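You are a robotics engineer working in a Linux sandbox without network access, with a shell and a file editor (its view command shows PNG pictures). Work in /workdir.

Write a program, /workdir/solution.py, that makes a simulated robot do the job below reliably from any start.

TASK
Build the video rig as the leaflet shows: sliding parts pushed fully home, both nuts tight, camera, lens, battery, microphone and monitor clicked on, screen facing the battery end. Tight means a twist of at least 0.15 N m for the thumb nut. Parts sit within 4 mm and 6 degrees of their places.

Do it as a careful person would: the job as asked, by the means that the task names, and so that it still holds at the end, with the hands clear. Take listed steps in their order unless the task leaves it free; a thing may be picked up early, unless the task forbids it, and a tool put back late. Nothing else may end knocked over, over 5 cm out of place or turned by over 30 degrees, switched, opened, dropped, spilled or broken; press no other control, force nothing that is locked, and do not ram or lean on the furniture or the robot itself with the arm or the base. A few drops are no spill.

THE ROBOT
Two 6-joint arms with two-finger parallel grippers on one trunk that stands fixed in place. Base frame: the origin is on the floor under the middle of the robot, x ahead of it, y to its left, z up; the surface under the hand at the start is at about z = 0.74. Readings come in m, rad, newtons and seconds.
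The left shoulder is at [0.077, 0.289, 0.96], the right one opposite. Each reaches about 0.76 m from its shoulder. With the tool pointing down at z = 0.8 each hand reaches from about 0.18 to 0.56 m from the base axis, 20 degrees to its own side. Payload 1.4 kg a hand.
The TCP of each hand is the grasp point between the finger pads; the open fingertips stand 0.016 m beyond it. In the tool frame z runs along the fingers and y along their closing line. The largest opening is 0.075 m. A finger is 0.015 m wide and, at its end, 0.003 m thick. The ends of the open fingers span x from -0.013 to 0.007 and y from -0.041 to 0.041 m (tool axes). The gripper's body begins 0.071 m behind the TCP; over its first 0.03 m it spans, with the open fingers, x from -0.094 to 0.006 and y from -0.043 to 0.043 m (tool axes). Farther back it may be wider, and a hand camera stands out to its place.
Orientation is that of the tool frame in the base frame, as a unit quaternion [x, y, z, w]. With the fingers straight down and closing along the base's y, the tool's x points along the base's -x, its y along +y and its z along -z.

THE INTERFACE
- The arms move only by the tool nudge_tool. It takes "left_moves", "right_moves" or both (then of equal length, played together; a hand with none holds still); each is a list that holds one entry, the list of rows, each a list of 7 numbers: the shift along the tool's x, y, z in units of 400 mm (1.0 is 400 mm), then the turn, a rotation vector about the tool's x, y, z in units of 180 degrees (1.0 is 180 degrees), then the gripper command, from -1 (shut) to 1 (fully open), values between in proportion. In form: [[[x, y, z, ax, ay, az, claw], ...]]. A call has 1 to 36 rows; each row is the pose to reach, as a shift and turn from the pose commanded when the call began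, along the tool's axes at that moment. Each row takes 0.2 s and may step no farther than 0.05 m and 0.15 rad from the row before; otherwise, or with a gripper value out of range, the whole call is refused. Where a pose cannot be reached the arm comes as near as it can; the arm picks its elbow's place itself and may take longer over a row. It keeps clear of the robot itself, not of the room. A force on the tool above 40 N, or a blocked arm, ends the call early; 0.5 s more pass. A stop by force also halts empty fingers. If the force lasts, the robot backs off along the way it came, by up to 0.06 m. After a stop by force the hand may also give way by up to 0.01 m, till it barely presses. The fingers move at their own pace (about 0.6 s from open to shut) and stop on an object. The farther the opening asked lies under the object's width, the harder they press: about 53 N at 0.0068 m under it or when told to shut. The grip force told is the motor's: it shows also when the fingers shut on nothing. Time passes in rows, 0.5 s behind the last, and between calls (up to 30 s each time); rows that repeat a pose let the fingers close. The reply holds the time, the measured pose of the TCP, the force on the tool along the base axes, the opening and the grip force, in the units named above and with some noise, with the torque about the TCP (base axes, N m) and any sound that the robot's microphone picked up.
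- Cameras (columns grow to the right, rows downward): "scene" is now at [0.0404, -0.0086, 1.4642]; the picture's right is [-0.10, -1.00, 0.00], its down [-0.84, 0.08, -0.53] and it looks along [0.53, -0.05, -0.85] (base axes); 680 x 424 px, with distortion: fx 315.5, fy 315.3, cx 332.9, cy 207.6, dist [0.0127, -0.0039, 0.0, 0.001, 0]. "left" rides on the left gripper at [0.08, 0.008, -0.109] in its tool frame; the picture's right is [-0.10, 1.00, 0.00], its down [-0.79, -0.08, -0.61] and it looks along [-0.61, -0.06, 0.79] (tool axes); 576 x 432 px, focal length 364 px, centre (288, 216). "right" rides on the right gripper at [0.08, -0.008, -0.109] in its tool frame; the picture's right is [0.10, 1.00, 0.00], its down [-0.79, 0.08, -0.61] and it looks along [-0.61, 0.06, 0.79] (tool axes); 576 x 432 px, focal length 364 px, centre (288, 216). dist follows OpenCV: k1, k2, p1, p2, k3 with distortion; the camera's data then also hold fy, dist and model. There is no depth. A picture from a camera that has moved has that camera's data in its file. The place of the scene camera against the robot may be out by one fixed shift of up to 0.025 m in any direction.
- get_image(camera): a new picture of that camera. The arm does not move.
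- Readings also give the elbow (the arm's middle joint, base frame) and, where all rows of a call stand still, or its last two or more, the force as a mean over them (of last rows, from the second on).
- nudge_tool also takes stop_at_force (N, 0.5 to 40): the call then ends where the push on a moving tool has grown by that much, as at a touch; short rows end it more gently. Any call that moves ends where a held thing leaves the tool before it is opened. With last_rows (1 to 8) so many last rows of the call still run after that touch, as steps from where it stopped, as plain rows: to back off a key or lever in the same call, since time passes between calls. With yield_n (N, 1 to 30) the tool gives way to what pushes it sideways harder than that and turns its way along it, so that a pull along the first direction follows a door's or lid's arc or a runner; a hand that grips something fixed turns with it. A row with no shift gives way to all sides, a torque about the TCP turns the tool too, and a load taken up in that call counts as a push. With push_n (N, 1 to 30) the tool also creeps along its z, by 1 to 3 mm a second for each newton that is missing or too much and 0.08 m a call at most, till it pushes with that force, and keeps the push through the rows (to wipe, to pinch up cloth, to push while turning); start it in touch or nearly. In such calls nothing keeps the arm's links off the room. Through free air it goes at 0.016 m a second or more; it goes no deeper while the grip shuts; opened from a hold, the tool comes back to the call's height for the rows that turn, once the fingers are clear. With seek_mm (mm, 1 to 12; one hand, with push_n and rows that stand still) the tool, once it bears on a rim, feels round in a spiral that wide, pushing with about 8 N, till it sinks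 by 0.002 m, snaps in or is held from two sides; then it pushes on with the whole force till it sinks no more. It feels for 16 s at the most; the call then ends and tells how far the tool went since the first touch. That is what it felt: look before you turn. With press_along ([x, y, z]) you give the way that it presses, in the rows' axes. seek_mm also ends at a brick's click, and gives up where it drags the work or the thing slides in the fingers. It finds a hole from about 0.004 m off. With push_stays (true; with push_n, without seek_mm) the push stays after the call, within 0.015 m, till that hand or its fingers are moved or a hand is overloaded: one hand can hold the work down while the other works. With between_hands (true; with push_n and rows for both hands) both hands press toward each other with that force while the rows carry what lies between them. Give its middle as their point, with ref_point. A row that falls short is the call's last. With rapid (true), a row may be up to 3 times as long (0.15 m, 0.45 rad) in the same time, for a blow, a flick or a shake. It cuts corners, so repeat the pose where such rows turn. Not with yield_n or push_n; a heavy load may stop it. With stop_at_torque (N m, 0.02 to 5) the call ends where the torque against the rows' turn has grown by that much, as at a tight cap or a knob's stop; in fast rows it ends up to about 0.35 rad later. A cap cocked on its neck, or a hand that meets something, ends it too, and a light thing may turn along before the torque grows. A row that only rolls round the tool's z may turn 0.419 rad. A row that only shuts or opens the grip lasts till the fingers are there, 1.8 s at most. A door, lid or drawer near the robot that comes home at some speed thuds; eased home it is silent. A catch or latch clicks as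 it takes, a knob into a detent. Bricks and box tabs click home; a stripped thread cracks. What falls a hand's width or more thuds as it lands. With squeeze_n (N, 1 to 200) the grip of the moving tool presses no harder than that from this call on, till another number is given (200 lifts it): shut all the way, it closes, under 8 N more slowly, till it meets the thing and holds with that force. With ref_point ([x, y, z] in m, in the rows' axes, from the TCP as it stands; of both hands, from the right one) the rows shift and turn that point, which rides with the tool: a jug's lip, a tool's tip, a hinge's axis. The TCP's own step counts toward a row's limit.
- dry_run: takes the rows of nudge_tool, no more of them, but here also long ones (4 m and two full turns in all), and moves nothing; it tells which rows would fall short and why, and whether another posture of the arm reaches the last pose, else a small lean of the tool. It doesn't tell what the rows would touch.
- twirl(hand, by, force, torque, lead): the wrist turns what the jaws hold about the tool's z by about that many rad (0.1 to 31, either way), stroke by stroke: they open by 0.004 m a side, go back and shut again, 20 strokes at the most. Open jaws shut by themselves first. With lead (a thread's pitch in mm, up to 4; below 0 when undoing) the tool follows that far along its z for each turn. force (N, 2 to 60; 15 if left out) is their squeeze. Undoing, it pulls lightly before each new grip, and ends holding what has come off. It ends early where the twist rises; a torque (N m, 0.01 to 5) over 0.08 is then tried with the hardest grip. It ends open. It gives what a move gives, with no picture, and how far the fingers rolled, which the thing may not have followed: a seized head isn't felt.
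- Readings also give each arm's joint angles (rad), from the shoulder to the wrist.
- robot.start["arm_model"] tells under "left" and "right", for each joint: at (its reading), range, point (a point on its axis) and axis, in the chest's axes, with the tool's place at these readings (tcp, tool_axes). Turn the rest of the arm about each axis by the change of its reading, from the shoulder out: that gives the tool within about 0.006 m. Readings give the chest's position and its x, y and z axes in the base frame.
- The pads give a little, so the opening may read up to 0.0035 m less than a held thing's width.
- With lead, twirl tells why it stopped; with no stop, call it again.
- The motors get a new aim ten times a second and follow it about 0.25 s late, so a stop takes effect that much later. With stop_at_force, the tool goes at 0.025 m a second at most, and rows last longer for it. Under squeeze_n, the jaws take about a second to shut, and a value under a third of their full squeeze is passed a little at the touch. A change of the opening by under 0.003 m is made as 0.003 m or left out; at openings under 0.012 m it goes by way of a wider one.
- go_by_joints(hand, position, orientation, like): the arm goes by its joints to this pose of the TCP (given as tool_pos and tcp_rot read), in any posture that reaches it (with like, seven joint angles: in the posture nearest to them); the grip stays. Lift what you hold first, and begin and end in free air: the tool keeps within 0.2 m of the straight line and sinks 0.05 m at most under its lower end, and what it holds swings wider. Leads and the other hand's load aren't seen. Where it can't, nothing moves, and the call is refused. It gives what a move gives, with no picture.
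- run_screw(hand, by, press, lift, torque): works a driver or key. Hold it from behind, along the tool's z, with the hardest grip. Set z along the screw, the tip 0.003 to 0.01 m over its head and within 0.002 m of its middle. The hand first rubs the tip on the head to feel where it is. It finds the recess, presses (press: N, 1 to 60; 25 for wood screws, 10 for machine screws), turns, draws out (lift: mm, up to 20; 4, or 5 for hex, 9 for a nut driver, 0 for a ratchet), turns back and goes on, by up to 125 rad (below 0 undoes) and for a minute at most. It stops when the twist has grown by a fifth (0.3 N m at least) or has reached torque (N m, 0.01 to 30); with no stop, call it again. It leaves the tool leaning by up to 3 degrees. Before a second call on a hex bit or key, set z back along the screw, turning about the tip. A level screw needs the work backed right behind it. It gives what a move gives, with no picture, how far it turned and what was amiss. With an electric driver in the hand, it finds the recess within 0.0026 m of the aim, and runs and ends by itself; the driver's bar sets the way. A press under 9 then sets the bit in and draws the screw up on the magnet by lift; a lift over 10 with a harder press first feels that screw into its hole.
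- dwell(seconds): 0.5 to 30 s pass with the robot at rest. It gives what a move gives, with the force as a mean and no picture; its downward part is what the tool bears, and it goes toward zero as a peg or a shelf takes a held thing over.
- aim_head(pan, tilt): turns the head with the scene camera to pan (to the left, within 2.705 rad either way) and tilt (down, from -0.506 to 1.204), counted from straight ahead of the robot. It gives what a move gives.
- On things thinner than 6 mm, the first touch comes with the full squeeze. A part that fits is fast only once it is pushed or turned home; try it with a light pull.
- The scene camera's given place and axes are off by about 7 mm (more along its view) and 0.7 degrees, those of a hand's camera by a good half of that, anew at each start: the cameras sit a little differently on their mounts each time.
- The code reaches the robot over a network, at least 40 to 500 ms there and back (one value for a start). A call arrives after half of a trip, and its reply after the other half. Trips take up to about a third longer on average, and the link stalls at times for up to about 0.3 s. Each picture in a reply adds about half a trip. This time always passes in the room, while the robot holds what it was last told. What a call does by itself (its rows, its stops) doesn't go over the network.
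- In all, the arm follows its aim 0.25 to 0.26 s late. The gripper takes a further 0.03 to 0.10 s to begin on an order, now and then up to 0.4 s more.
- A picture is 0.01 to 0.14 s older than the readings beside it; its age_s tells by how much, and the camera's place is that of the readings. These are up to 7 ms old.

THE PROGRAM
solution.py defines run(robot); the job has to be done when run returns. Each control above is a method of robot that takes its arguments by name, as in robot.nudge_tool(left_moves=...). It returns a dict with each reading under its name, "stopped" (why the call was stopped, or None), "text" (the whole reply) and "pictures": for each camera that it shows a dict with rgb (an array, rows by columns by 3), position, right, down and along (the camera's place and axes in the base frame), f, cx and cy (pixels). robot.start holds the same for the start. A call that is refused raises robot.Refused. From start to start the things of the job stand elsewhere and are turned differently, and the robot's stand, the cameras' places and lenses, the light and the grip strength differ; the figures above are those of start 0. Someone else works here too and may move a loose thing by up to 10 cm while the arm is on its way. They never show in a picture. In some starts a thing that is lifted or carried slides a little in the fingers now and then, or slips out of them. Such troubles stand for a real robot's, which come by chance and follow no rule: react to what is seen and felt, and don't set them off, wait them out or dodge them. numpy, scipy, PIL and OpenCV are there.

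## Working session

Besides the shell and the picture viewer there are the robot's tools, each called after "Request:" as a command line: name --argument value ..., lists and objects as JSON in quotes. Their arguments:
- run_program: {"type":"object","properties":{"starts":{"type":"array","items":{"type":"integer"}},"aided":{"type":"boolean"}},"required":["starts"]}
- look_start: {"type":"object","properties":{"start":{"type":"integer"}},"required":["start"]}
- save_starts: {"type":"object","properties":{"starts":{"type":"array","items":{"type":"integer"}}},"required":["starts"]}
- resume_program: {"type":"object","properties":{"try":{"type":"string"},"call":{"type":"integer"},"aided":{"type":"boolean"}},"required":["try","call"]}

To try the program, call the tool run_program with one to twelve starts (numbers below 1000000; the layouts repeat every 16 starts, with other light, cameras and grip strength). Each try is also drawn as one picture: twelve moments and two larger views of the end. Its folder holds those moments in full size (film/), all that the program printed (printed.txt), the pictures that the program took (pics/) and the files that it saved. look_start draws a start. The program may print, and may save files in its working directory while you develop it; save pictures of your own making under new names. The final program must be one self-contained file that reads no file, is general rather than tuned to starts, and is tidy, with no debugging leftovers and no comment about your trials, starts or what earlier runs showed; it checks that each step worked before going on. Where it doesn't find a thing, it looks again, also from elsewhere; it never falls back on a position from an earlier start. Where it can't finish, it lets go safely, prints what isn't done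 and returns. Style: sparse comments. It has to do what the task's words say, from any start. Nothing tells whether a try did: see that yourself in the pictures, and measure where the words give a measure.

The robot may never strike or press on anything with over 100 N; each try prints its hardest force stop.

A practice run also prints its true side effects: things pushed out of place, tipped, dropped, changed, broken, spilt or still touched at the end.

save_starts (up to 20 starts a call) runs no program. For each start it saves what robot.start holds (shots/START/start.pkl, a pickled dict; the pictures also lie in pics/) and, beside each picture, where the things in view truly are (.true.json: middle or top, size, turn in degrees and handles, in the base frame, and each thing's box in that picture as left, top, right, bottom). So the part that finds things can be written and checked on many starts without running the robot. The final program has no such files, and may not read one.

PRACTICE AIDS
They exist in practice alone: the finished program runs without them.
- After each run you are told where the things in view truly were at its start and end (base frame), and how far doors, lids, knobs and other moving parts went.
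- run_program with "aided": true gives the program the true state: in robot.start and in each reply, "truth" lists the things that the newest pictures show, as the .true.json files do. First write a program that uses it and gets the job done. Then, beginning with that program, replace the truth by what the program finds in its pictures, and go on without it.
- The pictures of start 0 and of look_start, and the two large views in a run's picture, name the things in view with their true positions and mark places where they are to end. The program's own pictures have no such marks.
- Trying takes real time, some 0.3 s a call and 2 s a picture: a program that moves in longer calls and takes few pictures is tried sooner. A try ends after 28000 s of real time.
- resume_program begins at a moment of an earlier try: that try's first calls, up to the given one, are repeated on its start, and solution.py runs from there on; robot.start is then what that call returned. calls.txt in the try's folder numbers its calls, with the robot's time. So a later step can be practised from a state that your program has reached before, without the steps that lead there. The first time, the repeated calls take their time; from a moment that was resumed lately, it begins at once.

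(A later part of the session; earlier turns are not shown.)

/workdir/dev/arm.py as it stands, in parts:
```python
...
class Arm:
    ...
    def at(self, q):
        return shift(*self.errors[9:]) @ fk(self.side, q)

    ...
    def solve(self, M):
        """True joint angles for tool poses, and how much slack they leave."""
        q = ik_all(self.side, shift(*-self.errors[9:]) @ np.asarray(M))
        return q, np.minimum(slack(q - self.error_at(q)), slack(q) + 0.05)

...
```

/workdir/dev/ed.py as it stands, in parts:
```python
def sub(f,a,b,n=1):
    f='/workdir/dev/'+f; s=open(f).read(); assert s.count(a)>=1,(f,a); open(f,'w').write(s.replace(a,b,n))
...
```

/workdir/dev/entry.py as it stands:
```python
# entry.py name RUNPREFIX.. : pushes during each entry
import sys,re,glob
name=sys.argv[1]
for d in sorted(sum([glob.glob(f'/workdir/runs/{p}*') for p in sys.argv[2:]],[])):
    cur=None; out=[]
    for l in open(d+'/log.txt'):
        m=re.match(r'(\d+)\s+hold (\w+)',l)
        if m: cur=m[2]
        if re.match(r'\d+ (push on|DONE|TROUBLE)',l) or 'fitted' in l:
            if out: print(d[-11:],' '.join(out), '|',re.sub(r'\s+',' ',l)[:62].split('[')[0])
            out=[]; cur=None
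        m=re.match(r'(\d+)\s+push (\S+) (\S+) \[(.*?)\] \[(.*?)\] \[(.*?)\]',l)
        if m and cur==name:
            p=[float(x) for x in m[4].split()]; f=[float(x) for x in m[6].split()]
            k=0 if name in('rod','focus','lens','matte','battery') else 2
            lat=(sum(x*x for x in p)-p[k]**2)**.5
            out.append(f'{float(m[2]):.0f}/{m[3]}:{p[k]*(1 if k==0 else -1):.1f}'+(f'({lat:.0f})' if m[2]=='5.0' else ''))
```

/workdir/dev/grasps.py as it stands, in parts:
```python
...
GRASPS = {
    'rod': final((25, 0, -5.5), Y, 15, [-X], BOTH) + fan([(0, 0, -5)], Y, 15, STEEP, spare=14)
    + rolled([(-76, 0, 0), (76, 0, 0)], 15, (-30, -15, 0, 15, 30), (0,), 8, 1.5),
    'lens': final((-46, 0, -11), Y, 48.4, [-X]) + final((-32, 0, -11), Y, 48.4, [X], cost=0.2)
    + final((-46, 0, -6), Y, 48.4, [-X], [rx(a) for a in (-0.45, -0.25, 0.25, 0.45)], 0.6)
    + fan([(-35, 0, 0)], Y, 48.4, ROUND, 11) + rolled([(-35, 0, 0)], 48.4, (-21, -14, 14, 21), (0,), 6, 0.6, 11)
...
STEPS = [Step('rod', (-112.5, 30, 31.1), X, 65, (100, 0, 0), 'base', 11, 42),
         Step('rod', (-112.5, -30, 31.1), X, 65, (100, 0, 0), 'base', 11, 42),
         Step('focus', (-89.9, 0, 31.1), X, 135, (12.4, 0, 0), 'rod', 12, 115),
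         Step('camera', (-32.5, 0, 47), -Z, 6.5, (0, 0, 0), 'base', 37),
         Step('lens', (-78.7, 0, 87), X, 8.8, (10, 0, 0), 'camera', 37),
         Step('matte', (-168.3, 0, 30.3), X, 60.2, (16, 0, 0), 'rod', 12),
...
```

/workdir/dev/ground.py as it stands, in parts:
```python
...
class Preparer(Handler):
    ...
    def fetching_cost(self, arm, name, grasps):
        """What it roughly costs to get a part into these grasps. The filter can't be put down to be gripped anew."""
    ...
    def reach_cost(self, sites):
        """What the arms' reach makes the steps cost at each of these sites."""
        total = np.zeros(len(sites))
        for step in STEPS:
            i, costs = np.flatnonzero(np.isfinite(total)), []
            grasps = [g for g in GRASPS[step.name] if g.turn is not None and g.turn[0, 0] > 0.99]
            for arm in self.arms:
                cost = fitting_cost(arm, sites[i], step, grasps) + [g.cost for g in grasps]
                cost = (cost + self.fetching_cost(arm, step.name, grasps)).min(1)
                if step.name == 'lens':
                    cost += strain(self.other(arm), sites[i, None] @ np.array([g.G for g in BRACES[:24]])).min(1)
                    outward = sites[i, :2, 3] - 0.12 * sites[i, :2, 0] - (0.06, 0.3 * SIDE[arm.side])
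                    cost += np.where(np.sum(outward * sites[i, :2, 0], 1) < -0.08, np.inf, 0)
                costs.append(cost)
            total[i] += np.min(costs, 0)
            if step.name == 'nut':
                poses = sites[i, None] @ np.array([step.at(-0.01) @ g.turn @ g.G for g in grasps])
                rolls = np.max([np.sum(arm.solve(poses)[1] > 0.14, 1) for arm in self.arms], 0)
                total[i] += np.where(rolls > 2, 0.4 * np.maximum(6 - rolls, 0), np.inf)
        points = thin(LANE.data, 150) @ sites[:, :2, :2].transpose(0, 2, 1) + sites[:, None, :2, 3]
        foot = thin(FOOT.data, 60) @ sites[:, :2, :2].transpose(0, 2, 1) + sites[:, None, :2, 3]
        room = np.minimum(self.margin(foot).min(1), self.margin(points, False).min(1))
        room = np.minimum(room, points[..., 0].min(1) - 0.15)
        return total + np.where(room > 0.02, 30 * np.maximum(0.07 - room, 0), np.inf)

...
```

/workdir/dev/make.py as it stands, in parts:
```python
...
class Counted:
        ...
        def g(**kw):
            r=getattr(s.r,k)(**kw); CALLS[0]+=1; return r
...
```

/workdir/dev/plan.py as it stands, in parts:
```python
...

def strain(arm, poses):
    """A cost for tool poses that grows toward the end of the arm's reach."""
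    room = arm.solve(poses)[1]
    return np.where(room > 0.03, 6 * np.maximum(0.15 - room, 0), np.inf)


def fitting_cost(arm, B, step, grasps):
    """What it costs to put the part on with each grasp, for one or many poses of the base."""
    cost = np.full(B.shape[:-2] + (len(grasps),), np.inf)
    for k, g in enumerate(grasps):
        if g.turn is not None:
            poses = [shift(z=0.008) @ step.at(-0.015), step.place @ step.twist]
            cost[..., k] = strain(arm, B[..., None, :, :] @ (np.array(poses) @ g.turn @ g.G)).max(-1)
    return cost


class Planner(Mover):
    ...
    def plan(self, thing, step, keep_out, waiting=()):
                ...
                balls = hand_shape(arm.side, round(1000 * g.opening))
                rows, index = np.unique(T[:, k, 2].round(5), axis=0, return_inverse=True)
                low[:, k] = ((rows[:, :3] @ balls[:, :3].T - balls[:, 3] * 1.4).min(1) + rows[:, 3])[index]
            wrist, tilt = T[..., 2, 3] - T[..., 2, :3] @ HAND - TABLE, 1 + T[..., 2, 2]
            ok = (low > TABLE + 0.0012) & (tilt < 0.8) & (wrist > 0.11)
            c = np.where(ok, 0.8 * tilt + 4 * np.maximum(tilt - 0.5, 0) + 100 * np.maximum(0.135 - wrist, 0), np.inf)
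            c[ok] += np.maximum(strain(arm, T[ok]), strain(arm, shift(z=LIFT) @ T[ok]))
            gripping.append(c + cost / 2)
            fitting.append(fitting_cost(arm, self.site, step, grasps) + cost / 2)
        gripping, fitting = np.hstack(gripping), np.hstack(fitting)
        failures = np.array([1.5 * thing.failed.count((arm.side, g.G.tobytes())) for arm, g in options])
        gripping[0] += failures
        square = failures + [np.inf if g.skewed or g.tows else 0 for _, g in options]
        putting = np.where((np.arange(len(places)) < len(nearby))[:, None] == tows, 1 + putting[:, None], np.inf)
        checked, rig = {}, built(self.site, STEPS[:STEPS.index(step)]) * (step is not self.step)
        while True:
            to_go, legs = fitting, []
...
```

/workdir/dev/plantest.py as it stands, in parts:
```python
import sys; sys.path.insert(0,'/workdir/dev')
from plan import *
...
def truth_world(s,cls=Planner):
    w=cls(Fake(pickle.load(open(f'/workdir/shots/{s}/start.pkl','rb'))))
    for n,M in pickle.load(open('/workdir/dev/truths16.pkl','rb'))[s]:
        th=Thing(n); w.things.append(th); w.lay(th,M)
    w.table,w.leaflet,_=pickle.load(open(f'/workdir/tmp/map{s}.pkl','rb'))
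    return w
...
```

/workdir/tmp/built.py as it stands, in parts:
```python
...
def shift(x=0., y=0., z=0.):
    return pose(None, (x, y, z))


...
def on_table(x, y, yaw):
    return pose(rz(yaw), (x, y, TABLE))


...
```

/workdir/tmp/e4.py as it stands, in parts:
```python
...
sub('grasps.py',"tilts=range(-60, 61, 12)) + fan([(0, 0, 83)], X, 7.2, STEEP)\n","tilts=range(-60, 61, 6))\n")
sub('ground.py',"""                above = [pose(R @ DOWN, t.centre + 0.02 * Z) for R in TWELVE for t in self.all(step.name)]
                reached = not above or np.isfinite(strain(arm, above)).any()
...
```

View /workdir/tmp/m.png

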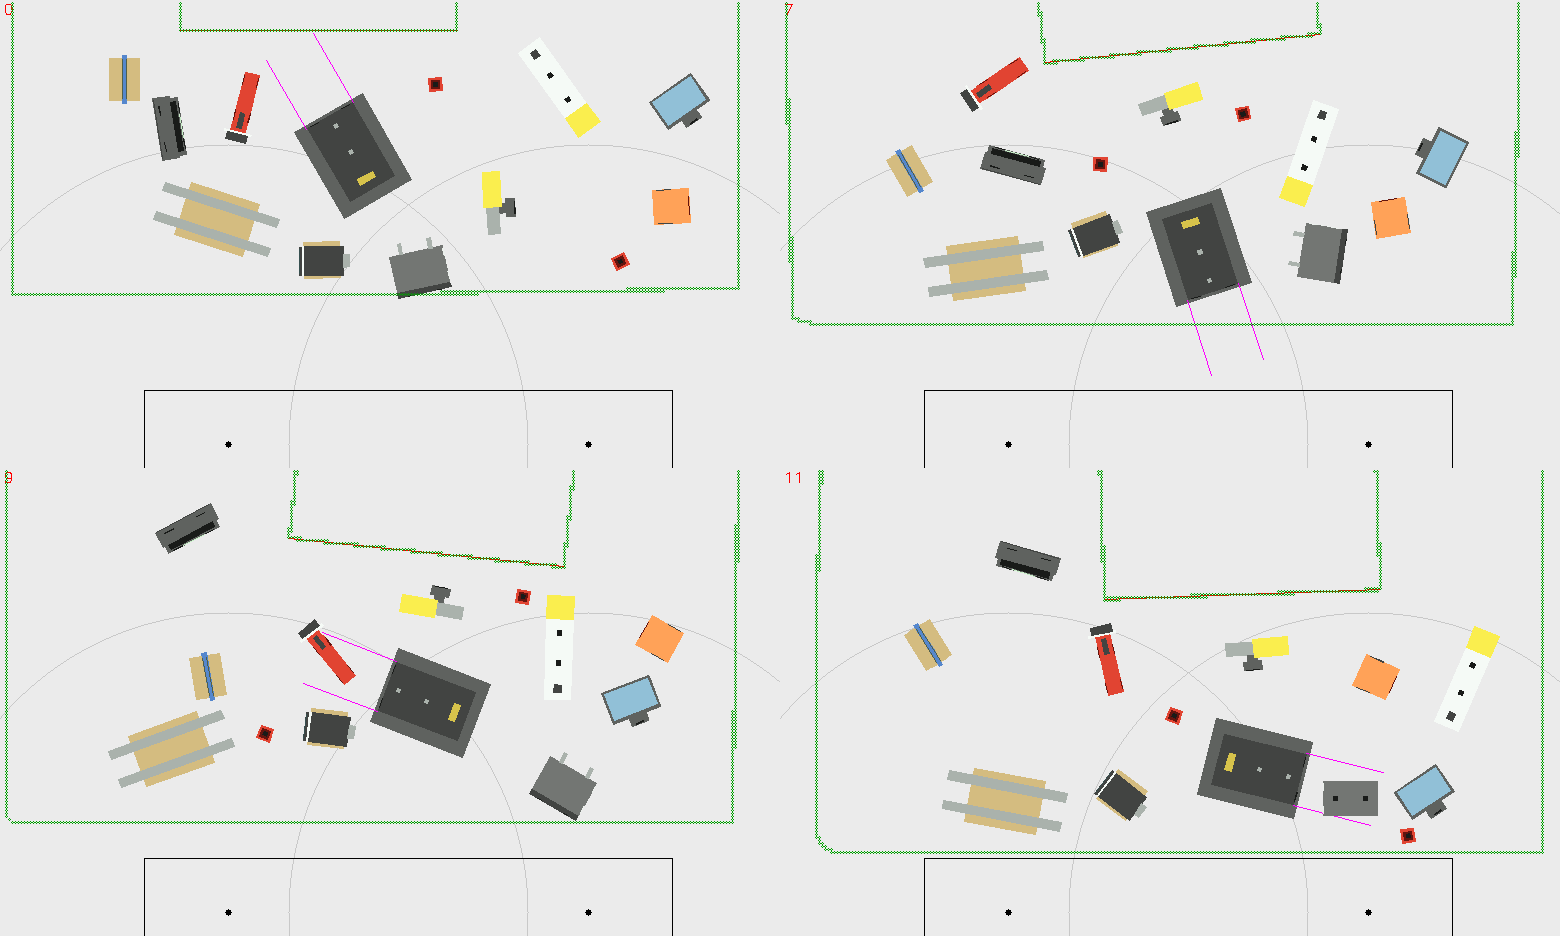

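```bash
cd /workdir/dev && export OMP_NUM_THREADS=1 OPENBLAS_NUM_THREADS=1 && sed -n 176,186p arm.py; grep -n "cannot reach" -B3 motion.py skills.py | cut -c1-150; cat > /workdir/tmp/e5.py <<'EOF'
import sys; sys.path.insert(0,'/workdir/dev')
from ed import *
sub('plan.py','''def strain(arm, poses):''','''def strain(arm, poses, least=0.03):''')
sub('plan.py','''np.where(room > 0.03, 6 * np.maximum(0.15 - room, 0), np.inf)''','''np.where(room > least, 6 * np.maximum(0.15 - room, 0) + 5 * (room < 0.03), np.inf)''')
sub('plan.py','''def fitting_cost(arm, B, step, grasps):''','''def fitting_cost(arm, B, step, grasps, least):''')
sub('plan.py','''@ g.turn @ g.G)).max(-1)''','''@ g.turn @ g.G), least).max(-1)''')
sub('plan.py','''fitting_cost(arm, self.site, step, grasps)''','''fitting_cost(arm, self.site, step, grasps, 0)''')
sub('ground.py','''fitting_cost(arm, sites[i], step, grasps)''','''fitting_cost(arm, sites[i], step, grasps, 0.04)''')
EOF
python /workdir/tmp/e5.py; cat > /workdir/tmp/f1.py <<'EOF'
import sys; sys.path.insert(0,'/workdir/dev')
from plantest import *
from job import *
np.set_printoptions(precision=2,suppress=True,linewidth=170)
w=truth_world(0,Builder)
for site in ((0.44,-0.1,-40),(0.44,-0.08,-40),(0.44,-0.1,-60)):
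  B=on_table(site[0],site[1],np.radians(site[2])); print(site)
  for st in STEPS:
    gs=[g for g in GRASPS[st.name] if g.turn is not None and g.turn[0,0]>.99]; o=[]
    for arm in w.arms:
        c=fitting_cost(arm,B,st,gs,0.04)+[g.cost for g in gs]+w.fetching_cost(arm,st.name,gs); g=gs[c.argmin()]
        q,r=arm.solve(B@np.array([shift(z=0.008)@st.at(-0.015),st.place])@g.turn@g.G)
        o.append((c.min(),arm.side,r,q[r.argmin()]))
    print('  ',st.name,*min(o,key=lambda x:x[0]))
EOF
python /workdir/tmp/f1.py
```

```text
    def shaken(self, q):
        """Rows that shake the joints' friction out around q."""
        return [q + SHAKE * (-0.72) ** i for i in range(7)] + [q]

    def follow(self, poses, shake=False, **options):
        q, room = self.solve([self.goal, *poses])
        if room[1:].min() < -0.02:
            raise Trouble(f'the {self.side} arm cannot reach')
        q[0] = np.where(np.isnan(q[0]), q[1], q[0])
        self.goal = poses[-1]
motion.py-84-    def travel(self, arm, M, shake=False):
motion.py-85-        q, room = arm.solve(M)
motion.py-86-        if room < -0.02:
motion.py:87:            raise Trouble(f'the {arm.side} arm cannot reach')
(0.44, -0.1, -40)
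   rod 0.0 left [0.55 0.23] [0.76 1.12 0.9  1.12 1.57 0.06]
   rod 0.0 left [0.52 0.18] [0.88 1.17 0.81 1.16 1.57 0.18]
   focus 1.5 left [0.82 0.4 ] [ 0.92  0.96  1.23  0.95  1.57 -1.35]
   camera 0.0 right [0.27 0.27] [ 0.66  0.58  1.52  1.04  1.57 -1.79]
   lens 0.0 left [0.44 0.35] [0.83 0.88 1.15 1.11 1.57 0.13]
   matte 1.5 left [0.6  0.53] [ 0.97  0.52  1.61  1.01  1.57 -1.3 ]
   battery 0.0 right [0.31 0.36] [0.31 0.85 1.07 1.22 1.57 1.01]
   filter 0.9684771443936995 left [0.08 0.39] [ 0.63  0.48  1.27  1.46  0.84 -1.67]
   plate 1.5 right [0.27 0.27] [ 0.66  0.54  1.39  1.21  1.57 -1.79]
   nut 0.0 right [0.32 0.33] [ 0.72  0.52  1.41  1.21  1.57 -1.73]
   nut 0.0 right [0.21 0.21] [ 0.6   0.57  1.34  1.24  1.57 -1.85]
   mic 0.0 right [0.33 0.44] [ 0.82  0.51  1.43  1.2   1.57 -1.62]
   monitor 1.65 right [0.27 0.36] [ 0.41  0.67  1.02  1.27  1.48 -0.45]
(0.44, -0.08, -40)
   rod 0.0 left [0.59 0.3 ] [0.73 1.05 1.05 1.05 1.57 0.03]
   rod 0.0 left [0.57 0.28] [0.85 1.08 0.99 1.08 1.57 0.16]
   focus 1.5 left [0.78 0.46] [ 0.9   0.89  1.35  0.9   1.57 -1.37]
   camera 0.0 right [0.31 0.31] [ 0.69  0.63  1.44  1.07  1.57 -1.75]
   lens 0.0 left [0.49 0.41] [0.8  0.82 1.27 1.06 1.57 0.1 ]
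   matte 1.5 left [0.62 0.56] [ 0.94  0.46  1.7   0.98  1.57 -1.33]
   battery 0.0 right [0.29 0.33] [0.35 0.88 1.01 1.25 1.57 1.05]
   filter 1.087699786405381 left [0.06 0.33] [ 0.58  0.44  1.32  1.48  0.84 -1.73]
   plate 1.5 right [0.29 0.31] [ 0.69  0.6   1.3   1.24  1.57 -1.75]
   nut 0.0 right [0.29 0.37] [ 0.75  0.58  1.32  1.24  1.57 -1.69]
   nut 0.0 right [0.25 0.25] [ 0.64  0.62  1.26  1.27  1.57 -1.81]
   mic 0.0 right [0.3  0.42] [ 0.86  0.57  1.34  1.24  1.57 -1.59]
   monitor 1.65 right [0.24 0.33] [ 0.45  0.71  0.94  1.3   1.49 -0.41]
(0.44, -0.1, -60)
   rod 0.007742647434275218 left [0.5  0.15] [ 0.73  1.2   0.74  1.2   1.57 -0.31]
   rod 0.0 left [0.56 0.25] [ 0.85  1.1   0.94  1.1   1.57 -0.2 ]
   focus 1.5 left [0.2 0.3] [ 0.76  0.42  2.16  0.57  1.57 -1.85]
   camera 0.0 right [0.43 0.49] [ 0.66  0.69  1.35  1.1   1.57 -1.44]
   lens 0.0 left [0.43 0.35] [ 0.77  0.89  1.13  1.12  1.57 -0.28]
   matte 1.5 left [0.2  0.25] [ 0.76  0.19  2.03  0.92  1.57 -1.86]
   battery 0.0 right [0.44 0.45] [ 0.48  0.67  1.38  1.09  1.57 -1.61]
   filter 0.525 left [0.28 0.63] [0.94 0.39 1.41 1.26 2.3  1.43]
   plate 1.5 right [0.26 0.4 ] [ 0.66  0.66  1.21  1.28  1.57 -1.44]
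   nut 0.0 right [0.23 0.35] [ 0.72  0.67  1.16  1.3   1.57 -1.38]
   nut 0.0 right [0.25 0.37] [ 0.6   0.64  1.22  1.28  1.57 -1.49]
   mic 0.0 right [0.2  0.32] [ 0.81  0.72  1.08  1.34  1.57 -1.28]
   monitor 1.65 right [0.33 0.41] [ 0.4   0.6   1.12  1.21  1.55 -0.12]
```

```bash
cd /workdir/runs && grep -n "DONE" 043_start89/log.txt | tail -5; L=$(grep -n "DONE.*mic" 043_start89/log.txt | cut -d: -f1); sed -n "$((L-26)),$((L))p" 043_start89/log.txt | cut -c1-150; grep -h "fitted mic" 043*/log.txt 04[02]*/log.txt | cut -c1-120;  python /workdir/dev/entry.py mic 043 | cut -c1-220
```

```text
458:750 DONE 1904.8 nut
520:909 DONE 2415.7 nut
559:968 DONE 2560.1 mic
605:1038 DONE 2722.1 monitor
649:1089 DONE 2827.5 end
941   weight -0.6
942   hold mic 0.76/0.61 0.76/0.61 0.76/0.61 201 [ 0.7  0.   1.4  3.7 19.8 26.2]
944   hold mic 0.70/0.61 0.70/0.62 0.70/0.62 198 [ 0.7  0.1  1.4  3.3 17.2 26. ]
944   rig 0.56 0.85 335 [-9.  -0.4 -3.2 -2.9 36.6  0.1] 1
944     [ov69]
944   host 0.72 171 [ 1.5 -0.   1.3 -0.9 -0.2 -2.7]
944     [ov70]
947   hold mic 0.70/0.62 0.68/0.62 0.69/0.62 199 [ 0.6  0.1  1.6  2.6 16.9 24.7]
947   host 0.84 151 [ 0.8 -0.   1.2 -0.7  0.2 -2.1]
947     [ov71]
949   push 5.0 3 [-1.2  8.  -1. ] [ 4.3  2.8 -0.8] [ 1.4 -1.8  1.9]
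950   push -5.0 0 [-2.3  8.7  5.9] [6.7 3.  0.3] [ 3.3 -3.9 -2.5]
956   push 0.0 2.3 [ 0.8 -0.9 -1. ] [ 4.9  0.9 -3.4] [ 1.6 -1.1 -0.8]
957   push 5.0 3 [ 0.5 -0.1 -4.7] [1.9 0.8 0.4] [ 0.6 -0.8 -0.3]
958   push 5.0 6 [ 0.2 -0.6 -7.7] [5.3 4.  4. ] [ 3.1 -3.2  0.7]
959   push 8.8 7 [-0.4 -0.8 -8.5] [1.9 2.1 2.3] [-1.2  1.6  4.4]
960   push 8.8 10 [ 0.2 -0.6 -9.9] [ 0.1 -0.6  2.4] [-1.7 -0.3  8. ]
961   push 8.8 13 [ -0.   -1.  -10.3] [-4.6 -3.   2.9] [-0.9 -1.3  8.7]
962   push 8.8 16 [ -0.9  -1.9 -11.5] [-4.4 -3.4  4.9] [-0.3 -0.9 13.5]
963 TEXT heard: snap 4
963   push 8.8 19 [ -0.5  -1.7 -12. ] [-3.4 -5.1  4.5] [-1.6  0.7 15.6]
964   push 8.8 0 [-0.3 -0.1 -8.9] [ 4.7 -3.7  3.1] [ 1.4 -1.8 -2.7]
966 TEXT heard: pop 1
968   rig 0.58 0.86 365 [-6.8 -0.3  1.3 -3.1 -3.3 -0.3] 1
968   fitted mic 0.64 0.89 1.00 depth 9.0 of 8.8 [ 2.4  0.1 -0.1  3.2 13.3 -6.7]
968     [ov72]
968 DONE 2560.1 mic
1122   fitted mic 0.64 0.83 1.00 depth 9.4 of 8.8 [  0.5  -0.7  -0.5  -1.6 -16.4  -0.7]
1055   fitted mic 0.66 0.87 1.00 depth 9.8 of 8.8 [  0.2  -0.7  -1.   -5.5 -18.8  -1.9]
1002   fitted mic 0.68 0.96 1.00 depth 9.5 of 8.8 [ 1.   0.2 -0.6 -1.  26.2  1.8]
905   fitted mic 0.64 0.83 1.00 depth 8.4 of 8.8 [  0.7  -0.6   0.4  -1.6 -16.9  -6.7]
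929   fitted mic 0.73 0.96 1.00 depth 9.4 of 8.8 [ 2.5 -0.2 -0.5  0.9 32.3 -6.5]
1038   fitted mic 0.64 0.83 1.00 depth 9.0 of 8.8 [ -0.1   0.3  -0.2  -1.6 -18.5  -7.1]
936   fitted mic 0.68 0.96 1.00 depth 9.2 of 8.8 [-0.1 -1.6 -0.4  7.9 24.1 14.8]
938   fitted mic 0.59 0.93 1.00 depth 7.9 of 8.8 [  2.   -0.5   1.  -12.1  30.4  -0.5]
968   fitted mic 0.64 0.89 1.00 depth 9.0 of 8.8 [ 2.4  0.1 -0.1  3.2 13.3 -6.7]
1115   fitted mic 0.75 0.84 1.00 depth 9.6 of 8.8 [  0.5   0.3  -0.8  -1.8 -23.3  -7.9]
1570   fitted mic 0.43 0.89 0.79 depth 5.4 of 8.8 [-0.6  0.6  3.4  2.4 -1.5  7.3]
1572   fitted mic 0.55 0.70 0.98 depth 8.2 of 8.8 [ 3.2  0.8 -3.1 13.   3.9  6. ]
1227   fitted mic 0.67 0.95 1.00 depth 9.5 of 8.8 [ 0.5 -0.4 -0.7  1.7 26.5  2.3]
1139   fitted mic 0.68 0.94 1.00 depth 8.6 of 8.8 [ 1.3 -0.1  0.2 -1.3 23.3  6.1]
1033   fitted mic 0.70 0.97 1.00 depth 11.4 of 8.8 [  0.9   0.6  -2.6  -3.6  17.1 -31. ]
1316   fitted mic 0.61 0.91 1.00 depth 7.2 of 8.8 [-0.3 -0.3  1.6 -0.1  0.4  8.5]
1035   fitted mic 0.68 0.97 1.00 depth 9.2 of 8.8 [ 0.9 -1.1 -0.4  5.6 27.1 30.8]
1072   fitted mic 0.63 0.90 1.00 depth 9.6 of 8.8 [  0.4   0.1  -0.8   2.6 -23.3 -14.9]
1053   fitted mic 0.58 0.85 0.99 depth 9.9 of 8.8 [ -0.2  -0.2  -1.1  -2.6 -13.   -9. ]
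1208   fitted mic 0.69 0.95 1.00 depth 9.0 of 8.8 [ 1.9  0.1 -0.1 -0.6 31.6 -8.9]
978   fitted mic 0.74 0.95 1.00 depth 8.3 of 8.8 [ 1.4 -1.1  0.6  4.3 29.4 -2. ]
598   fitted mic 0.72 0.97 1.00 depth 9.0 of 8.8 [-0.4  0.2 -0.1 -2.  21.6  4.1]
573   fitted mic 0.68 0.96 1.00 depth 9.6 of 8.8 [ 0.7  0.3 -0.8 -1.2 19.2 -1.6]
542   fitted mic 0.68 0.95 1.00 depth 9.1 of 8.8 [-0.4  0.5 -0.3 -2.5 24.9 -5.7]
657   fitted mic 0.75 0.83 0.99 depth 9.8 of 8.8 [-0.5 -0.3 -1.1 -2.2 -7.2  2.2]
043_start81 5/3:1.3(6) -5/0:-3.3 2/2.3:6.0 5/3:8.6(1) 9/7:9.8 9/10:10.2 9/13:10.4 9/16:12.4 9/0:9.4 | 1122 fitted mic 0.64 0.83 1.00 depth 9.4 of 8.8 
043_start82 5/3:1.1(7) -5/0:-5.4 0/2.3:4.3 5/3:8.2(1) 9/7:9.5 9/10:10.5 9/13:10.9 9/16:12.5 9/0:9.1 | 1055 fitted mic 0.66 0.87 1.00 depth 9.8 of 8.8 
043_start83 5/3:-0.7(5) -5/0:-3.3 2/2.3:7.2 5/3:7.8(1) 9/7:9.8 9/10:10.8 9/13:11.2 9/16:12.3 9/0:9.4 | 1002 fitted mic 0.68 0.96 1.00 depth 9.5 of 8.8 
043_start84 5/3:1.1(8) -5/0:-7.6 0/2.3:0.2 5/3:0.9(2) -5/0:-3.6 2/2.3:8.3 5/3:8.6(1) 9/7:10.3 9/10:11.0 9/13:11.7 9/16:13.5 9/0:9.2 | 905 fitted mic 0.64 0.83 1.00 depth 8.4 of 8.8 
043_start85 5/3:1.5(7) -5/0:-2.9 0/2.3:0.3 5/3:0.8(2) -5/0:-1.8 2/2.3:8.1 5/3:8.2(0) 9/7:9.2 9/10:9.9 9/13:10.0 9/16:10.3 9/19:11.5 9/0:9.7 | 929 fitted mic 0.73 0.96 1.00 depth 9.4 of 8.8 
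043_start86 5/3:1.8(8) -5/0:-4.1 0/2.3:5.2 5/3:8.5(1) 9/7:10.1 9/10:10.7 9/13:11.5 9/16:13.0 9/0:9.6 | 1038 fitted mic 0.64 0.83 1.00 depth 9.0 of 8.8 
043_start87 5/3:0.4(6) -5/0:-3.5 2/2.3:5.9 5/3:7.7(1) 9/7:9.8 9/10:10.3 9/13:11.1 9/16:12.6 9/0:9.9 | 936 fitted mic 0.68 0.96 1.00 depth 9.2 of 8.8 
043_start88 5/3:-0.2(7) -5/0:-4.7 0/2.3:2.8 5/3:6.8(1) 9/7:8.6 9/10:10.4 9/13:10.7 9/16:11.5 9/0:8.7 | 938 fitted mic 0.59 0.93 1.00 depth 7.9 of 8.8 
043_start89 5/3:1.0(8) -5/0:-5.9 0/2.3:1.0 5/3:4.7(1) 5/6:7.7(1) 9/7:8.5 9/10:9.9 9/13:10.3 9/16:11.5 9/19:12.0 9/0:8.9 | 968 fitted mic 0.64 0.89 1.00 depth 9.0 of 8.8 
043_start91 5/3:1.0(7) -5/0:-6.5 0/2.3:4.4 5/3:7.7(0) 9/7:9.2 9/10:9.7 9/13:10.2 9/16:11.5 9/0:9.2 | 1115 fitted mic 0.75 0.84 1.00 depth 9.6 of 8.8 
```

```bash
cd /workdir/runs && sed -n 961,970p 043_start89/calls.txt; sed -n '/def note/,/def shaken/p' ../dev/arm.py | cut -c1-170; sed -n '/def check_hold/,$p' ../dev/skills.py | cut -c1-170; grep "heard" 043*/log.txt | grep -v "snap" | cut -c1-120
```

```text
961 2549.7 s nudge_tool
962 2551.4 s nudge_tool
963 2553.0 s nudge_tool
964 2555.1 s nudge_tool
965 2556.6 s nudge_tool
966 2557.8 s nudge_tool
967 2560.1 s nudge_tool
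968 2560.4 s get_image
969 2562.1 s go_by_joints
970 2567.6 s nudge_tool
    def note(self, reply):
        s, self.reply = self.side, reply
        q = np.delete(reply[s + '_joint angles'], 2)
        J = jacobian(s, q)[:3]
        self.read = q + J.T @ np.linalg.solve(J @ J.T + 0.02 * np.eye(3), reply[s + '_tool_pos'] - fk(s, q)[:3, 3])
        self.width, self.force = reply[s + '_gripper_width'], np.array(reply[s + '_wrist_force'])

    def error_at(self, q):
        e = np.broadcast_to(self.errors[:6], q.shape).copy()
        e[..., 1:4] += self.errors[6:9] * droop(q)
        return e

    def sensitivity(self, read, point):
        """How a point of the tool shifts and turns with the errors."""
        J = jacobian(self.side, read + self.error_at(read), point - self.errors[9:])
        return np.hstack([J, J[:, 1:4] * droop(read), np.eye(6)[:, :3]])

    def at(self, q):
        return shift(*self.errors[9:]) @ fk(self.side, q)

    @property
    def q(self):
        return self.read + self.error_at(self.read)

    @property
    def tool(self):
        return self.at(self.q)

    M = tool

    @property
    def twist(self):
        """The torque about the tool's z, by how far the last joint lags."""
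        return -SIDE[self.side] * STIFFNESS[5] * (ik_all(self.side, self.aim) - self.read)[5]

    def balls(self, q, opening=None):
        opening = opening or (self.width if self.held else max(self.width, self.opening))
        return np.vstack([placed(self.at(q), hand_shape(self.side, round(1000 * opening))),
                          placed(shift(*self.errors[9:]), link_balls(self.side, q))])

    def solve(self, M):
        """True joint angles for tool poses, and how much slack they leave."""
        q = ik_all(self.side, shift(*-self.errors[9:]) @ np.asarray(M))
        return q, np.minimum(slack(q - self.error_at(q)), slack(q) + 0.05)

    def eased(self, M):
        """The tool pose, tilted outward as far as it takes to reach it."""
        across = unit(np.cross(M[:3, 3] - root(self.side), Z))
        poses = [pose(rexp(across * tilt) @ M[:3, :3], M[:3, 3]) for tilt in np.arange(0, 0.45, 0.04)]
        return poses[np.argmax(np.minimum(self.solve(poses)[1], 0.02))]

    def send(self, poses, **options):
        rows = []
        for M in poses:
            twist = twist_between(self.aim, M)
            rows.append([*(twist[:3] / 0.4).tolist(), *(twist[3:] / PI).tolist(), float(2 * self.opening / FULL - 1)])
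        self.note(self.robot.nudge_tool(**{self.side + '_moves': [rows]}, **options))
        start, self.aim, text = self.aim, poses[-1], self.reply['text']
        for sound in re.findall('snap|pop', ' '.join(re.findall('heard.*', text))):
            self.clicked = sound == 'snap'
        [dbg('TEXT', l.split('arm can:')[-1].replace('(1 is at the shoulder)', '')[:110], len(rows)) for l in self.reply['text'].split('\n') if l and not l.startswith(('l
        if self.reply['stopped']:
            self.lose_step()
            raise Trouble(f'the {self.side} arm {self.reply["stopped"]}')
        met = re.search(r'row (\d+): the arm would meet ([^;]*); short by ([\d.]+) m', text)
        short = re.search(r'as far as the arm can:([^(]*)', text)
        if met:
            # The call has ended within that row.
            before, M = [start, *poses][int(met[1]) - 1:][:2]
            self.aim = between(M, before, min(float(met[3]) / (gap(before, M)[0] + 1e-9), 1))
            self.last = ik_all(self.side, self.aim)
            self.last, self.in_step = self.last + self.error_at(self.last) - self.bias, False
            if gap(self.aim, poses[-1])[0] > 0.015:
                raise Trouble(f'the {self.side} arm would meet {met[2]}')
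        elif short and str(len(rows)) in re.findall(r'\d+', short[1]):
            self.lose_step()
            if gap(self.aim, poses[-1])[0] > 0.015:
                raise Trouble(f'the {self.side} arm fell short')
        elif short:
            self.in_step = False

    def lose_step(self):
        self.aim, self.goal, self.last, self.in_step = fk(self.side, self.read), self.tool, self.q, False

    def get_in_step(self):
        """Makes the robot's commanded pose known again. Needs free air."""
        if not self.in_step:
            aim = self.command(self.q)
            with contextlib.suppress(self.robot.Refused):
                self.note(self.robot.go_by_joints(hand=self.side, position=aim[:3, 3].tolist(),
                                                  orientation=Rot.from_matrix(aim[:3, :3]).as_quat().tolist()))
                self.aim, self.in_step = aim, True
                if self.reply['stopped']:
                    self.lose_step()

    def yield_to(self, q, force, point):
        """Joint offsets with which the soft arm exerts this force, and maybe torque, at this point of the tool."""
        return jacobian(self.side, q, apply(fk(self.side, q), point))[:len(force)].T @ force / STIFFNESS

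    def command(self, q):
        """The pose to ask of the robot for these joint angles, with the load's weight made up for."""
        aim = q - self.error_at(q) + self.bias
        if self.load:
            weight, centre = self.load
            aim = aim + self.yield_to(q, weight * Z, centre)
        return fk(self.side, np.clip(aim, Q_LOW + 0.004, Q_MAX - 0.004))

    def play(self, qs, **options):
        """Commands these joint angles, a row each."""
        poses, self.last = [self.aim], qs[-1]
        for q in qs:
            poses += line(poses[-1], self.command(q), 0.048, 0.145)
        poses = poses[1:]
        while poses:
            n = next((i for i, M in enumerate(poses) if i == 36 or gap(self.aim, M)[1] > 2.7), len(poses))
            self.send(poses[:n], **options)
            poses = poses[n:] and line(self.aim, poses[n], 0.049, 0.148) + poses[n + 1:]

    def shaken(self, q):
    def check_hold(self, arm, view):
        """Measures how the held thing sits in the fingers. Only a clearly different and better fit counts as a slip."""
        thing, A, others = arm.held, adjoint(inv(arm.seat)), self.bodies(arm.held, view=view)
        tight, *loose = (Match(view, thing.model, inv(arm.mount) @ arm.seat,
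                               A @ np.diag(np.array([slide, 0.6, slide, 8, turn, 8]) / 1000) ** 2 @ A.T, others)
                         for slide, turn in ((1, 12), (3, 70), (7, 250)))
        best = max(loose, key=lambda m: m.score * m.colours)
        dbg('  hold', thing.name, *(f'{m.score:.2f}/{m.colours:.2f}' for m in (tight, *loose)), tight.n, twist_between(inv(arm.seat), inv(arm.mount @ tight.M)) * 1000); t
        thing.offset = arm.mount @ tight.M
        if best.score * best.colours > tight.score * tight.colours + 0.05:
            if np.percentile(np.abs(best.edges.offsets(tight.M)[0] - best.edges.offsets(best.M)[0]), 95) > 2.5:
                dbg('  SLIP', twist_between(inv(arm.seat), inv(arm.mount @ best.M)) * 1000); shot(view, [(thing.model, best.M)])
                thing.offset = arm.seat = arm.mount @ best.M

    def take_hold(self, arm, thing, grasp):
        """Shuts the fingers on a thing that lies, and returns its pose as this hand saw it."""
        arm.opening, arm.grasp, arm.in_step, T = grasp.opening, grasp, False, thing.M @ grasp.entry
        back = inv(T) @ self.away(arm, T, -T[:3, 2])
        self.travel(arm, T @ back, True)
        for _ in range(3):
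            T = self.inspect(arm, thing) @ grasp.entry
            distance, angle = gap(arm.tool, T @ back)
            arm.slide(T @ back, shake=distance > 0.006 or angle > 0.06)
            if distance < 0.006 and angle < 0.06:
                break
        if grasp.opening - grasp.width < 0.008:
            # With so little room, the fingertips are lined up right before the thing.
            points = apply(inv(grasp.entry), thing.model.skin)
            before = shift(z=points[np.abs(points[:, 0]) < 0.012, 2].min() - 0.021)
            arm.settle(T @ before)
            T = self.inspect(arm, thing) @ grasp.entry
            arm.settle(T @ before, 0.0006, 0.016 * Z)
            arm.slide(T @ before @ shift(z=0.014), 0.003, True)
        arm.settle(T)
        if gap(arm.tool, T)[0] > 0.008:
            raise Trouble(f'the hand does not get to the {thing.name}')
        off = (inv(T) @ arm.tool)[:3, 3]
        arm.grip(0)
        if grasp.skewed:
            dbg('  skew', arm.width * 1000)
            arm.lean(T, 2 * Z, 0 * Z, 8, 0.7)
        dbg('  grip', thing.name, round(arm.width * 1000, 1), grasp.width * 1000, off * 1000)
        if not -0.005 < arm.width - grasp.width < 0.003:
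            arm.grip(grasp.opening)
            arm.slide(T @ back)
            raise Trouble(f'the grip on the {thing.name} failed')
        arm.seat = inv(grasp.G @ shift(off[0], 0, off[2]))
        return T @ inv(grasp.entry)

    def pick(self, arm, thing, grasp):
        T = self.take_hold(arm, thing, grasp) @ grasp.entry
        arm.held, arm.origin = thing, thing.M
        thing.ride(arm, arm.seat)
        arm.load = WEIGHT[thing.name], apply(thing.offset, thing.model.centre)
        up = self.away(arm, T, Z, skin_balls(thing.model, thing.offset))
        arm.slide(up, 0.01, True)
        J = jacobian(arm.side, arm.q, thing.centre)[2]; dbg('  weight', round(WEIGHT[thing.name] + J[1:3] @ (STIFFNESS * (arm.solve(up)[0] - arm.q))[1:3] / (J[1:3] @ J[1:
        arm.glance = arm.view()
        self.check_hold(arm, arm.glance)

    def let_go(self, arm, opening):
        arm.held = arm.load = None
        with contextlib.suppress(Trouble):
            arm.lean(arm.tool, 0 * Z, 0 * Z, 3)
        arm.grip(opening, squeeze_n=200)

    def put_down(self, arm, M):
        thing = arm.held
        thing.visited.append(M)
        self.travel(arm, self.away(arm, M @ inv(thing.offset), Z, skin_balls(thing.model, thing.offset)), True)
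        self.check_hold(arm, arm.view())
        T = M @ inv(thing.offset)
        arm.slide(shift(z=(arm.goal - T)[2, 3]) @ T)
        arm.slide(shift(z=0.003) @ T, 0.01, True)
        centre = apply(thing.offset, thing.model.centre)
        arm.lean(T, -(3 + WEIGHT[thing.name]) * Z, centre, 4, 0.5)
        if (thing.M - M)[2, 3] > 0.012 and thing.name == 'filter':
            arm.lean(arm.tool, -3 * Z, centre, 3, 0.5, [shift(*p) @ arm.tool for p in spiral(0.008)])
            arm.lean(T, -4 * Z, centre, 8, 0.5)
        dbg('  down', twist_between(M, thing.M) * 1000)
        if (thing.M - M)[2, 3] > 0.012:
            arm.origin = None
            raise Trouble(f'the {thing.name} does not get down')
        self.lay(thing, thing.M)
        self.let_go(arm, arm.grasp.opening)
        arm.slide(self.away(arm, arm.tool, -T[:3, 2]), 0.01)
        self.inspect(arm, thing)

    def tow(self, arm, thing, grasp, M):
        way = (M - thing.M)[:3, 3]
        self.take_hold(arm, thing, grasp)
        try:
            arm.slide(shift(*way) @ arm.goal, 0.005, True)
        finally:
            self.lay(thing, arm.tool @ arm.seat)
            self.let_go(arm, grasp.opening)
        arm.slide(self.away(arm, arm.tool, -arm.tool[:3, 2]), 0.01)
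        self.inspect(arm, thing)

    def carry_out(self, leg, finish=None):
        """Picks the leg's thing up, and puts it down or hands it to finish."""
        dbg(leg.thing.name, leg.arm.side, round(leg.cost, 1), leg.place is not None and leg.place[:3, 3] * 1000, round(np.degrees(np.arccos(-(leg.thing.M @ leg.grasp.G)[2
        leg.thing.failed.append((leg.arm.side, leg.grasp.G.tobytes()))
        if leg.grasp.tows:
            self.tow(leg.arm, leg.thing, leg.grasp, leg.place)
        else:
            self.pick(leg.arm, leg.thing, leg.grasp)
            finish(leg.arm) if leg.place is None else self.put_down(leg.arm, leg.place)
        leg.thing.failed.pop()

    def set_free(self, arm):
        """After a trouble: gets the hand into free air, and puts down what it still holds."""
        thing = arm.held
        if thing:
            with contextlib.suppress(Trouble):
                arm.send([arm.aim] * 3)
            if arm.width < max(arm.grasp.width - 0.008, 0.003):
                dbg('  LOST', thing.name, thing.centre * 1000, arm.width)
                self.lay(thing, thing.M)
                arm.held, arm.load, thing.astray = None, None, True
        load = skin_balls(thing.model, thing.offset) if arm.held else None
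        arm.goal = arm.tool
        with contextlib.suppress(Trouble):
            arm.slide(self.away(arm, arm.tool, Z if arm.held else unit(Z - arm.tool[:3, 2]), load), 0.01)
        if arm.held:
            self.check_hold(arm, arm.view())
            places = [(arm.origin, 0)] * (arm.origin is not None) + self.placements(thing, outline(lanes(self.site)))
            T = np.array([M for M, _ in places]) @ inv(thing.offset)
            hand = hand_shape(arm.side, round(1000 * arm.grasp.opening))
            costs = strain(arm, T) + [cost + 300 * max(-table_distance(placed(P, hand)), 0)
                                      for P, (_, cost) in zip(T, places)]
            for k in np.argsort(costs + 0.3 * RNG.random(len(costs)))[:np.isfinite(costs).sum()]:
                if self.in_the_way(arm, thing, T[k], arm.grasp) == []:
                    return self.put_down(arm, places[k][0])
            raise Trouble(f'there is no place for the {thing.name}')
043_start89/log.txt:966 TEXT heard: pop 1
043_start90/log.txt:726 TEXT heard: pop 4
```

```bash
cd /workdir/runs && for d in 043* 040*; do echo -n "$d: "; grep "heard" $d/log.txt | sed 's/TEXT heard://' | awk '{$NF=""; printf "%s; ",$0}'; echo; done; for n in camera lens battery monitor; do python /workdir/dev/entry.py $n 043 | grep fitted | sed 's/| .*depth/|/' | awk '{printf "%s ",$1; for(i=NF-9;i<=NF;i++) printf "%s ",$i; print ""}'; done
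```

```text
043_start80: 664 snap ; 716 snap ; 861 snap ; 
043_start81: 513 snap ; 558 snap ; 696 snap ; 1117 snap ; 1199 snap ; 
043_start82: 406 snap ; 448 snap ; 582 snap ; 1050 snap ; 1085 snap ; 
043_start83: 350 snap ; 418 snap ; 573 snap ; 997 snap ; 1074 snap ; 
043_start84: 340 snap ; 404 snap ; 500 snap ; 900 snap ; 993 snap ; 
043_start85: 365 snap ; 408 snap ; 517 snap ; 924 snap ; 993 snap ; 
043_start86: 493 snap ; 553 snap ; 629 snap ; 1033 snap ; 1107 snap ; 
043_start87: 385 snap ; 428 snap ; 531 snap ; 931 snap ; 1001 snap ; 
043_start88: 333 snap ; 378 snap ; 494 snap ; 933 snap ; 1026 snap ; 
043_start89: 333 snap ; 378 snap ; 553 snap ; 963 snap ; 966 pop ; 1033 snap ; 
043_start90: 369 snap ; 418 snap ; 534 snap ; 726 pop ; 
043_start91: 421 snap ; 466 snap ; 650 snap ; 1110 snap ; 1160 snap ; 
040_start64: 640 snap ; 685 snap ; 776 snap ; 1565 snap ; 1638 snap ; 
040_start67: 432 snap ; 500 snap ; 657 snap ; 1222 snap ; 1299 snap ; 
040_start68: 306 snap ; 351 snap ; 504 snap ; 1134 snap ; 1237 snap ; 
040_start69: 387 snap ; 440 snap ; 639 snap ; 1028 snap ; 1101 snap ; 
040_start70: 549 snap ; 614 snap ; 692 snap ; 1311 snap ; 1387 snap ; 
040_start71: 384 snap ; 434 snap ; 645 snap ; 
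040_start72: 325 snap ; 367 snap ; 524 snap ; 1030 snap ; 1126 snap ; 
040_start73: 308 snap ; 355 snap ; 619 snap ; 1067 snap ; 1141 snap ; 
040_start75: 406 snap ; 451 snap ; 585 snap ; 902 thud ; 903 thud ; 
040_start76: 384 snap ; 424 snap ; 553 snap ; 1048 snap ; 1131 snap ; 
040_start77: 333 snap ; 400 snap ; 556 snap ; 1203 snap ; 1204 pop ; 1206 snap ; 1277 snap ; 
040_start78: 413 snap ; 494 snap ; 592 snap ; 973 snap ; 1084 snap ; 
043_start80 6/13:8.9 6/16:9.2 6/19:9.4 6/22:10.1 6/25:11.1 6/0:8.0 | 6.0 of 6.5 
043_start81 6/13:8.6 6/16:9.1 6/19:9.5 6/22:9.9 6/25:11.4 6/0:8.1 | 5.8 of 6.5 
043_start82 6/10:9.2 6/13:9.6 6/16:10.3 6/19:11.1 6/22:11.8 6/0:9.0 | 5.9 of 6.5 
043_start83 6/13:9.4 6/16:9.9 6/19:10.3 6/22:11.0 6/25:12.6 6/0:8.1 | 5.7 of 6.5 
043_start84 6/10:9.5 6/13:10.1 6/16:10.8 6/19:11.1 6/22:12.8 6/0:8.3 | 6.0 of 6.5 
043_start85 6/13:8.8 6/16:9.0 6/19:9.5 6/22:9.6 6/25:10.8 6/0:8.8 | 5.7 of 6.5 
043_start86 6/10:8.2 6/13:8.6 6/16:9.1 6/19:9.9 6/22:11.1 6/0:8.0 | 6.0 of 6.5 
043_start87 6/10:9.0 6/13:9.9 6/16:10.5 6/19:11.0 6/22:12.6 6/0:8.0 | 6.3 of 6.5 
043_start88 6/10:8.9 6/13:9.5 6/16:10.0 6/19:10.7 6/22:11.7 6/0:8.0 | 5.8 of 6.5 
043_start89 6/13:9.5 6/16:9.9 6/19:10.4 6/22:11.1 6/25:12.4 6/0:8.6 | 6.4 of 6.5 
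043_start90 6/10:8.0 6/13:8.3 6/16:8.8 6/19:9.0 6/22:10.3 6/0:8.7 | 5.8 of 6.5 
043_start91 6/10:6.9 6/13:7.2 6/16:7.7 6/19:8.2 6/22:9.5 6/0:6.6 | 6.1 of 6.5 
043_start80 9/10:10.5 9/13:11.2 9/16:12.4 9/19:13.3 9/22:15.0 9/0:8.5 | 8.5 of 8.8 
043_start81 9/7:9.7 9/10:11.1 9/13:12.2 9/16:13.7 9/19:15.4 6/0:6.2 | 8.3 of 8.8 
043_start82 9/7:9.8 9/10:11.0 9/13:11.7 9/16:13.3 9/19:15.0 8/0:8.1 | 8.2 of 8.8 
043_start83 9/7:9.4 9/10:10.1 9/13:11.0 9/16:11.8 9/19:12.7 8/0:8.6 | 8.8 of 8.8 
043_start84 9/7:9.4 9/10:10.9 9/13:11.6 9/16:12.8 9/19:14.2 8/0:7.2 | 8.6 of 8.8 
043_start85 9/10:9.8 9/13:10.5 9/16:11.3 9/19:12.1 9/22:13.6 9/0:8.6 | 8.5 of 8.8 
043_start86 5/3:7.9(2) 9/7:9.5 9/10:10.6 9/13:11.5 9/16:13.2 7/0:6.7 | 8.3 of 8.8 
043_start87 9/10:10.3 9/13:11.3 9/16:12.1 9/19:12.7 9/22:14.8 9/0:8.2 | 8.5 of 8.8 
043_start88 9/10:10.5 9/13:11.2 9/16:12.0 9/19:12.6 9/22:14.7 9/0:7.9 | 8.7 of 8.8 
043_start89 9/7:9.6 9/10:10.5 9/13:11.6 9/16:12.5 9/19:14.3 8/0:7.7 | 8.5 of 8.8 
043_start90 9/10:10.6 9/13:11.5 9/16:12.3 9/19:13.0 9/22:14.7 9/0:8.5 | 8.4 of 8.8 
043_start91 9/7:11.0 9/10:12.5 9/13:13.2 9/16:14.8 9/19:16.3 9/0:9.1 | 8.3 of 8.8 
043_start80 11/6:-0.4 11/8:-0.3 11/10:-0.6 11/12:-0.8 11/7:-1.1 11/0:-2.2 | 12.6 of 11.3 
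043_start81 11/6:0.1 11/8:0.4 11/10:0.8 11/12:0.8 11/7:0.2 11/0:-0.6 | 10.8 of 11.3 
043_start82 11/6:-0.3 11/8:-0.4 11/10:0.1 11/12:0.3 11/7:0.2 11/0:0.0 | 11.3 of 11.3 
043_start83 11/4:-1.0 11/6:-1.5 11/8:-1.8 11/10:-2.3 11/7:-1.7 11/0:-0.5 | 11.3 of 11.3 
043_start84 11/4:-0.2 11/6:0.1 11/8:-0.0 11/10:0.3 11/7:0.3 11/0:-1.3 | 12.6 of 11.3 
043_start85 11/6:-0.2 11/8:0.8 11/10:0.3 11/12:-0.4 11/7:0.3 11/0:0.5 | 11.6 of 11.3 
043_start86 11/4:0.6 11/6:-0.2 11/8:0.0 11/10:0.4 11/7:0.3 11/0:-0.2 | 11.1 of 11.3 
043_start87 11/6:-0.3 11/8:0.1 11/10:-0.4 11/12:-0.3 11/7:0.0 11/0:-1.4 | 12.8 of 11.3 
043_start88 11/12:-0.4 11/7:-0.8 11/10:-0.3 11/13:-0.3 11/16:-0.4 11/0:-0.2 | 12.1 of 11.3 
043_start89 11/12:-0.6 11/7:-0.8 11/10:0.2 11/13:-0.1 11/16:1.0 11/0:-0.5 | 12.1 of 11.3 
043_start90 11/8:0.0 11/10:0.1 11/12:0.4 11/12:0.4 11/7:0.7 11/0:-0.2 | 12.7 of 11.3 
043_start91 11/6:-0.4 11/8:-0.1 11/10:0.6 11/12:0.7 11/7:-0.0 11/0:-0.5 | 11.4 of 11.3 
043_start81 9/7:8.9 9/10:9.3 9/13:9.4 9/16:9.8 9/19:11.2 9/0:8.9 | 8.7 of 8.8 
043_start82 9/7:9.1 9/10:9.6 9/13:9.9 9/16:10.4 9/19:11.4 9/0:8.9 | 9.3 of 8.8 
043_start83 9/10:9.7 9/13:10.1 9/16:10.9 9/19:11.2 9/22:12.6 9/0:8.7 | 9.5 of 8.8 
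043_start84 9/7:9.3 9/10:9.7 9/13:10.3 9/16:10.9 9/19:12.1 9/0:8.7 | 9.3 of 8.8 
043_start85 5/3:8.1(0) 9/7:8.7 9/10:8.9 9/13:9.3 9/16:10.5 9/0:9.2 | 9.1 of 8.8 
043_start86 9/7:9.1 9/10:9.4 9/13:10.1 9/16:10.5 9/19:11.7 9/0:9.0 | 9.8 of 8.8 
043_start87 9/7:9.5 9/10:10.2 9/13:10.7 9/16:11.0 9/19:12.7 9/0:9.2 | 9.0 of 8.8 
043_start88 9/7:9.1 9/10:9.9 9/13:10.3 9/16:10.9 9/19:12.1 9/0:8.6 | 9.0 of 8.8 
043_start89 9/10:9.7 9/13:10.2 9/16:10.5 9/19:11.2 9/22:12.3 9/0:9.1 | 9.9 of 8.8 
043_start91 9/7:8.8 9/10:9.2 9/13:9.8 9/16:10.1 9/19:11.3 9/0:9.2 | 9.0 of 8.8 
```

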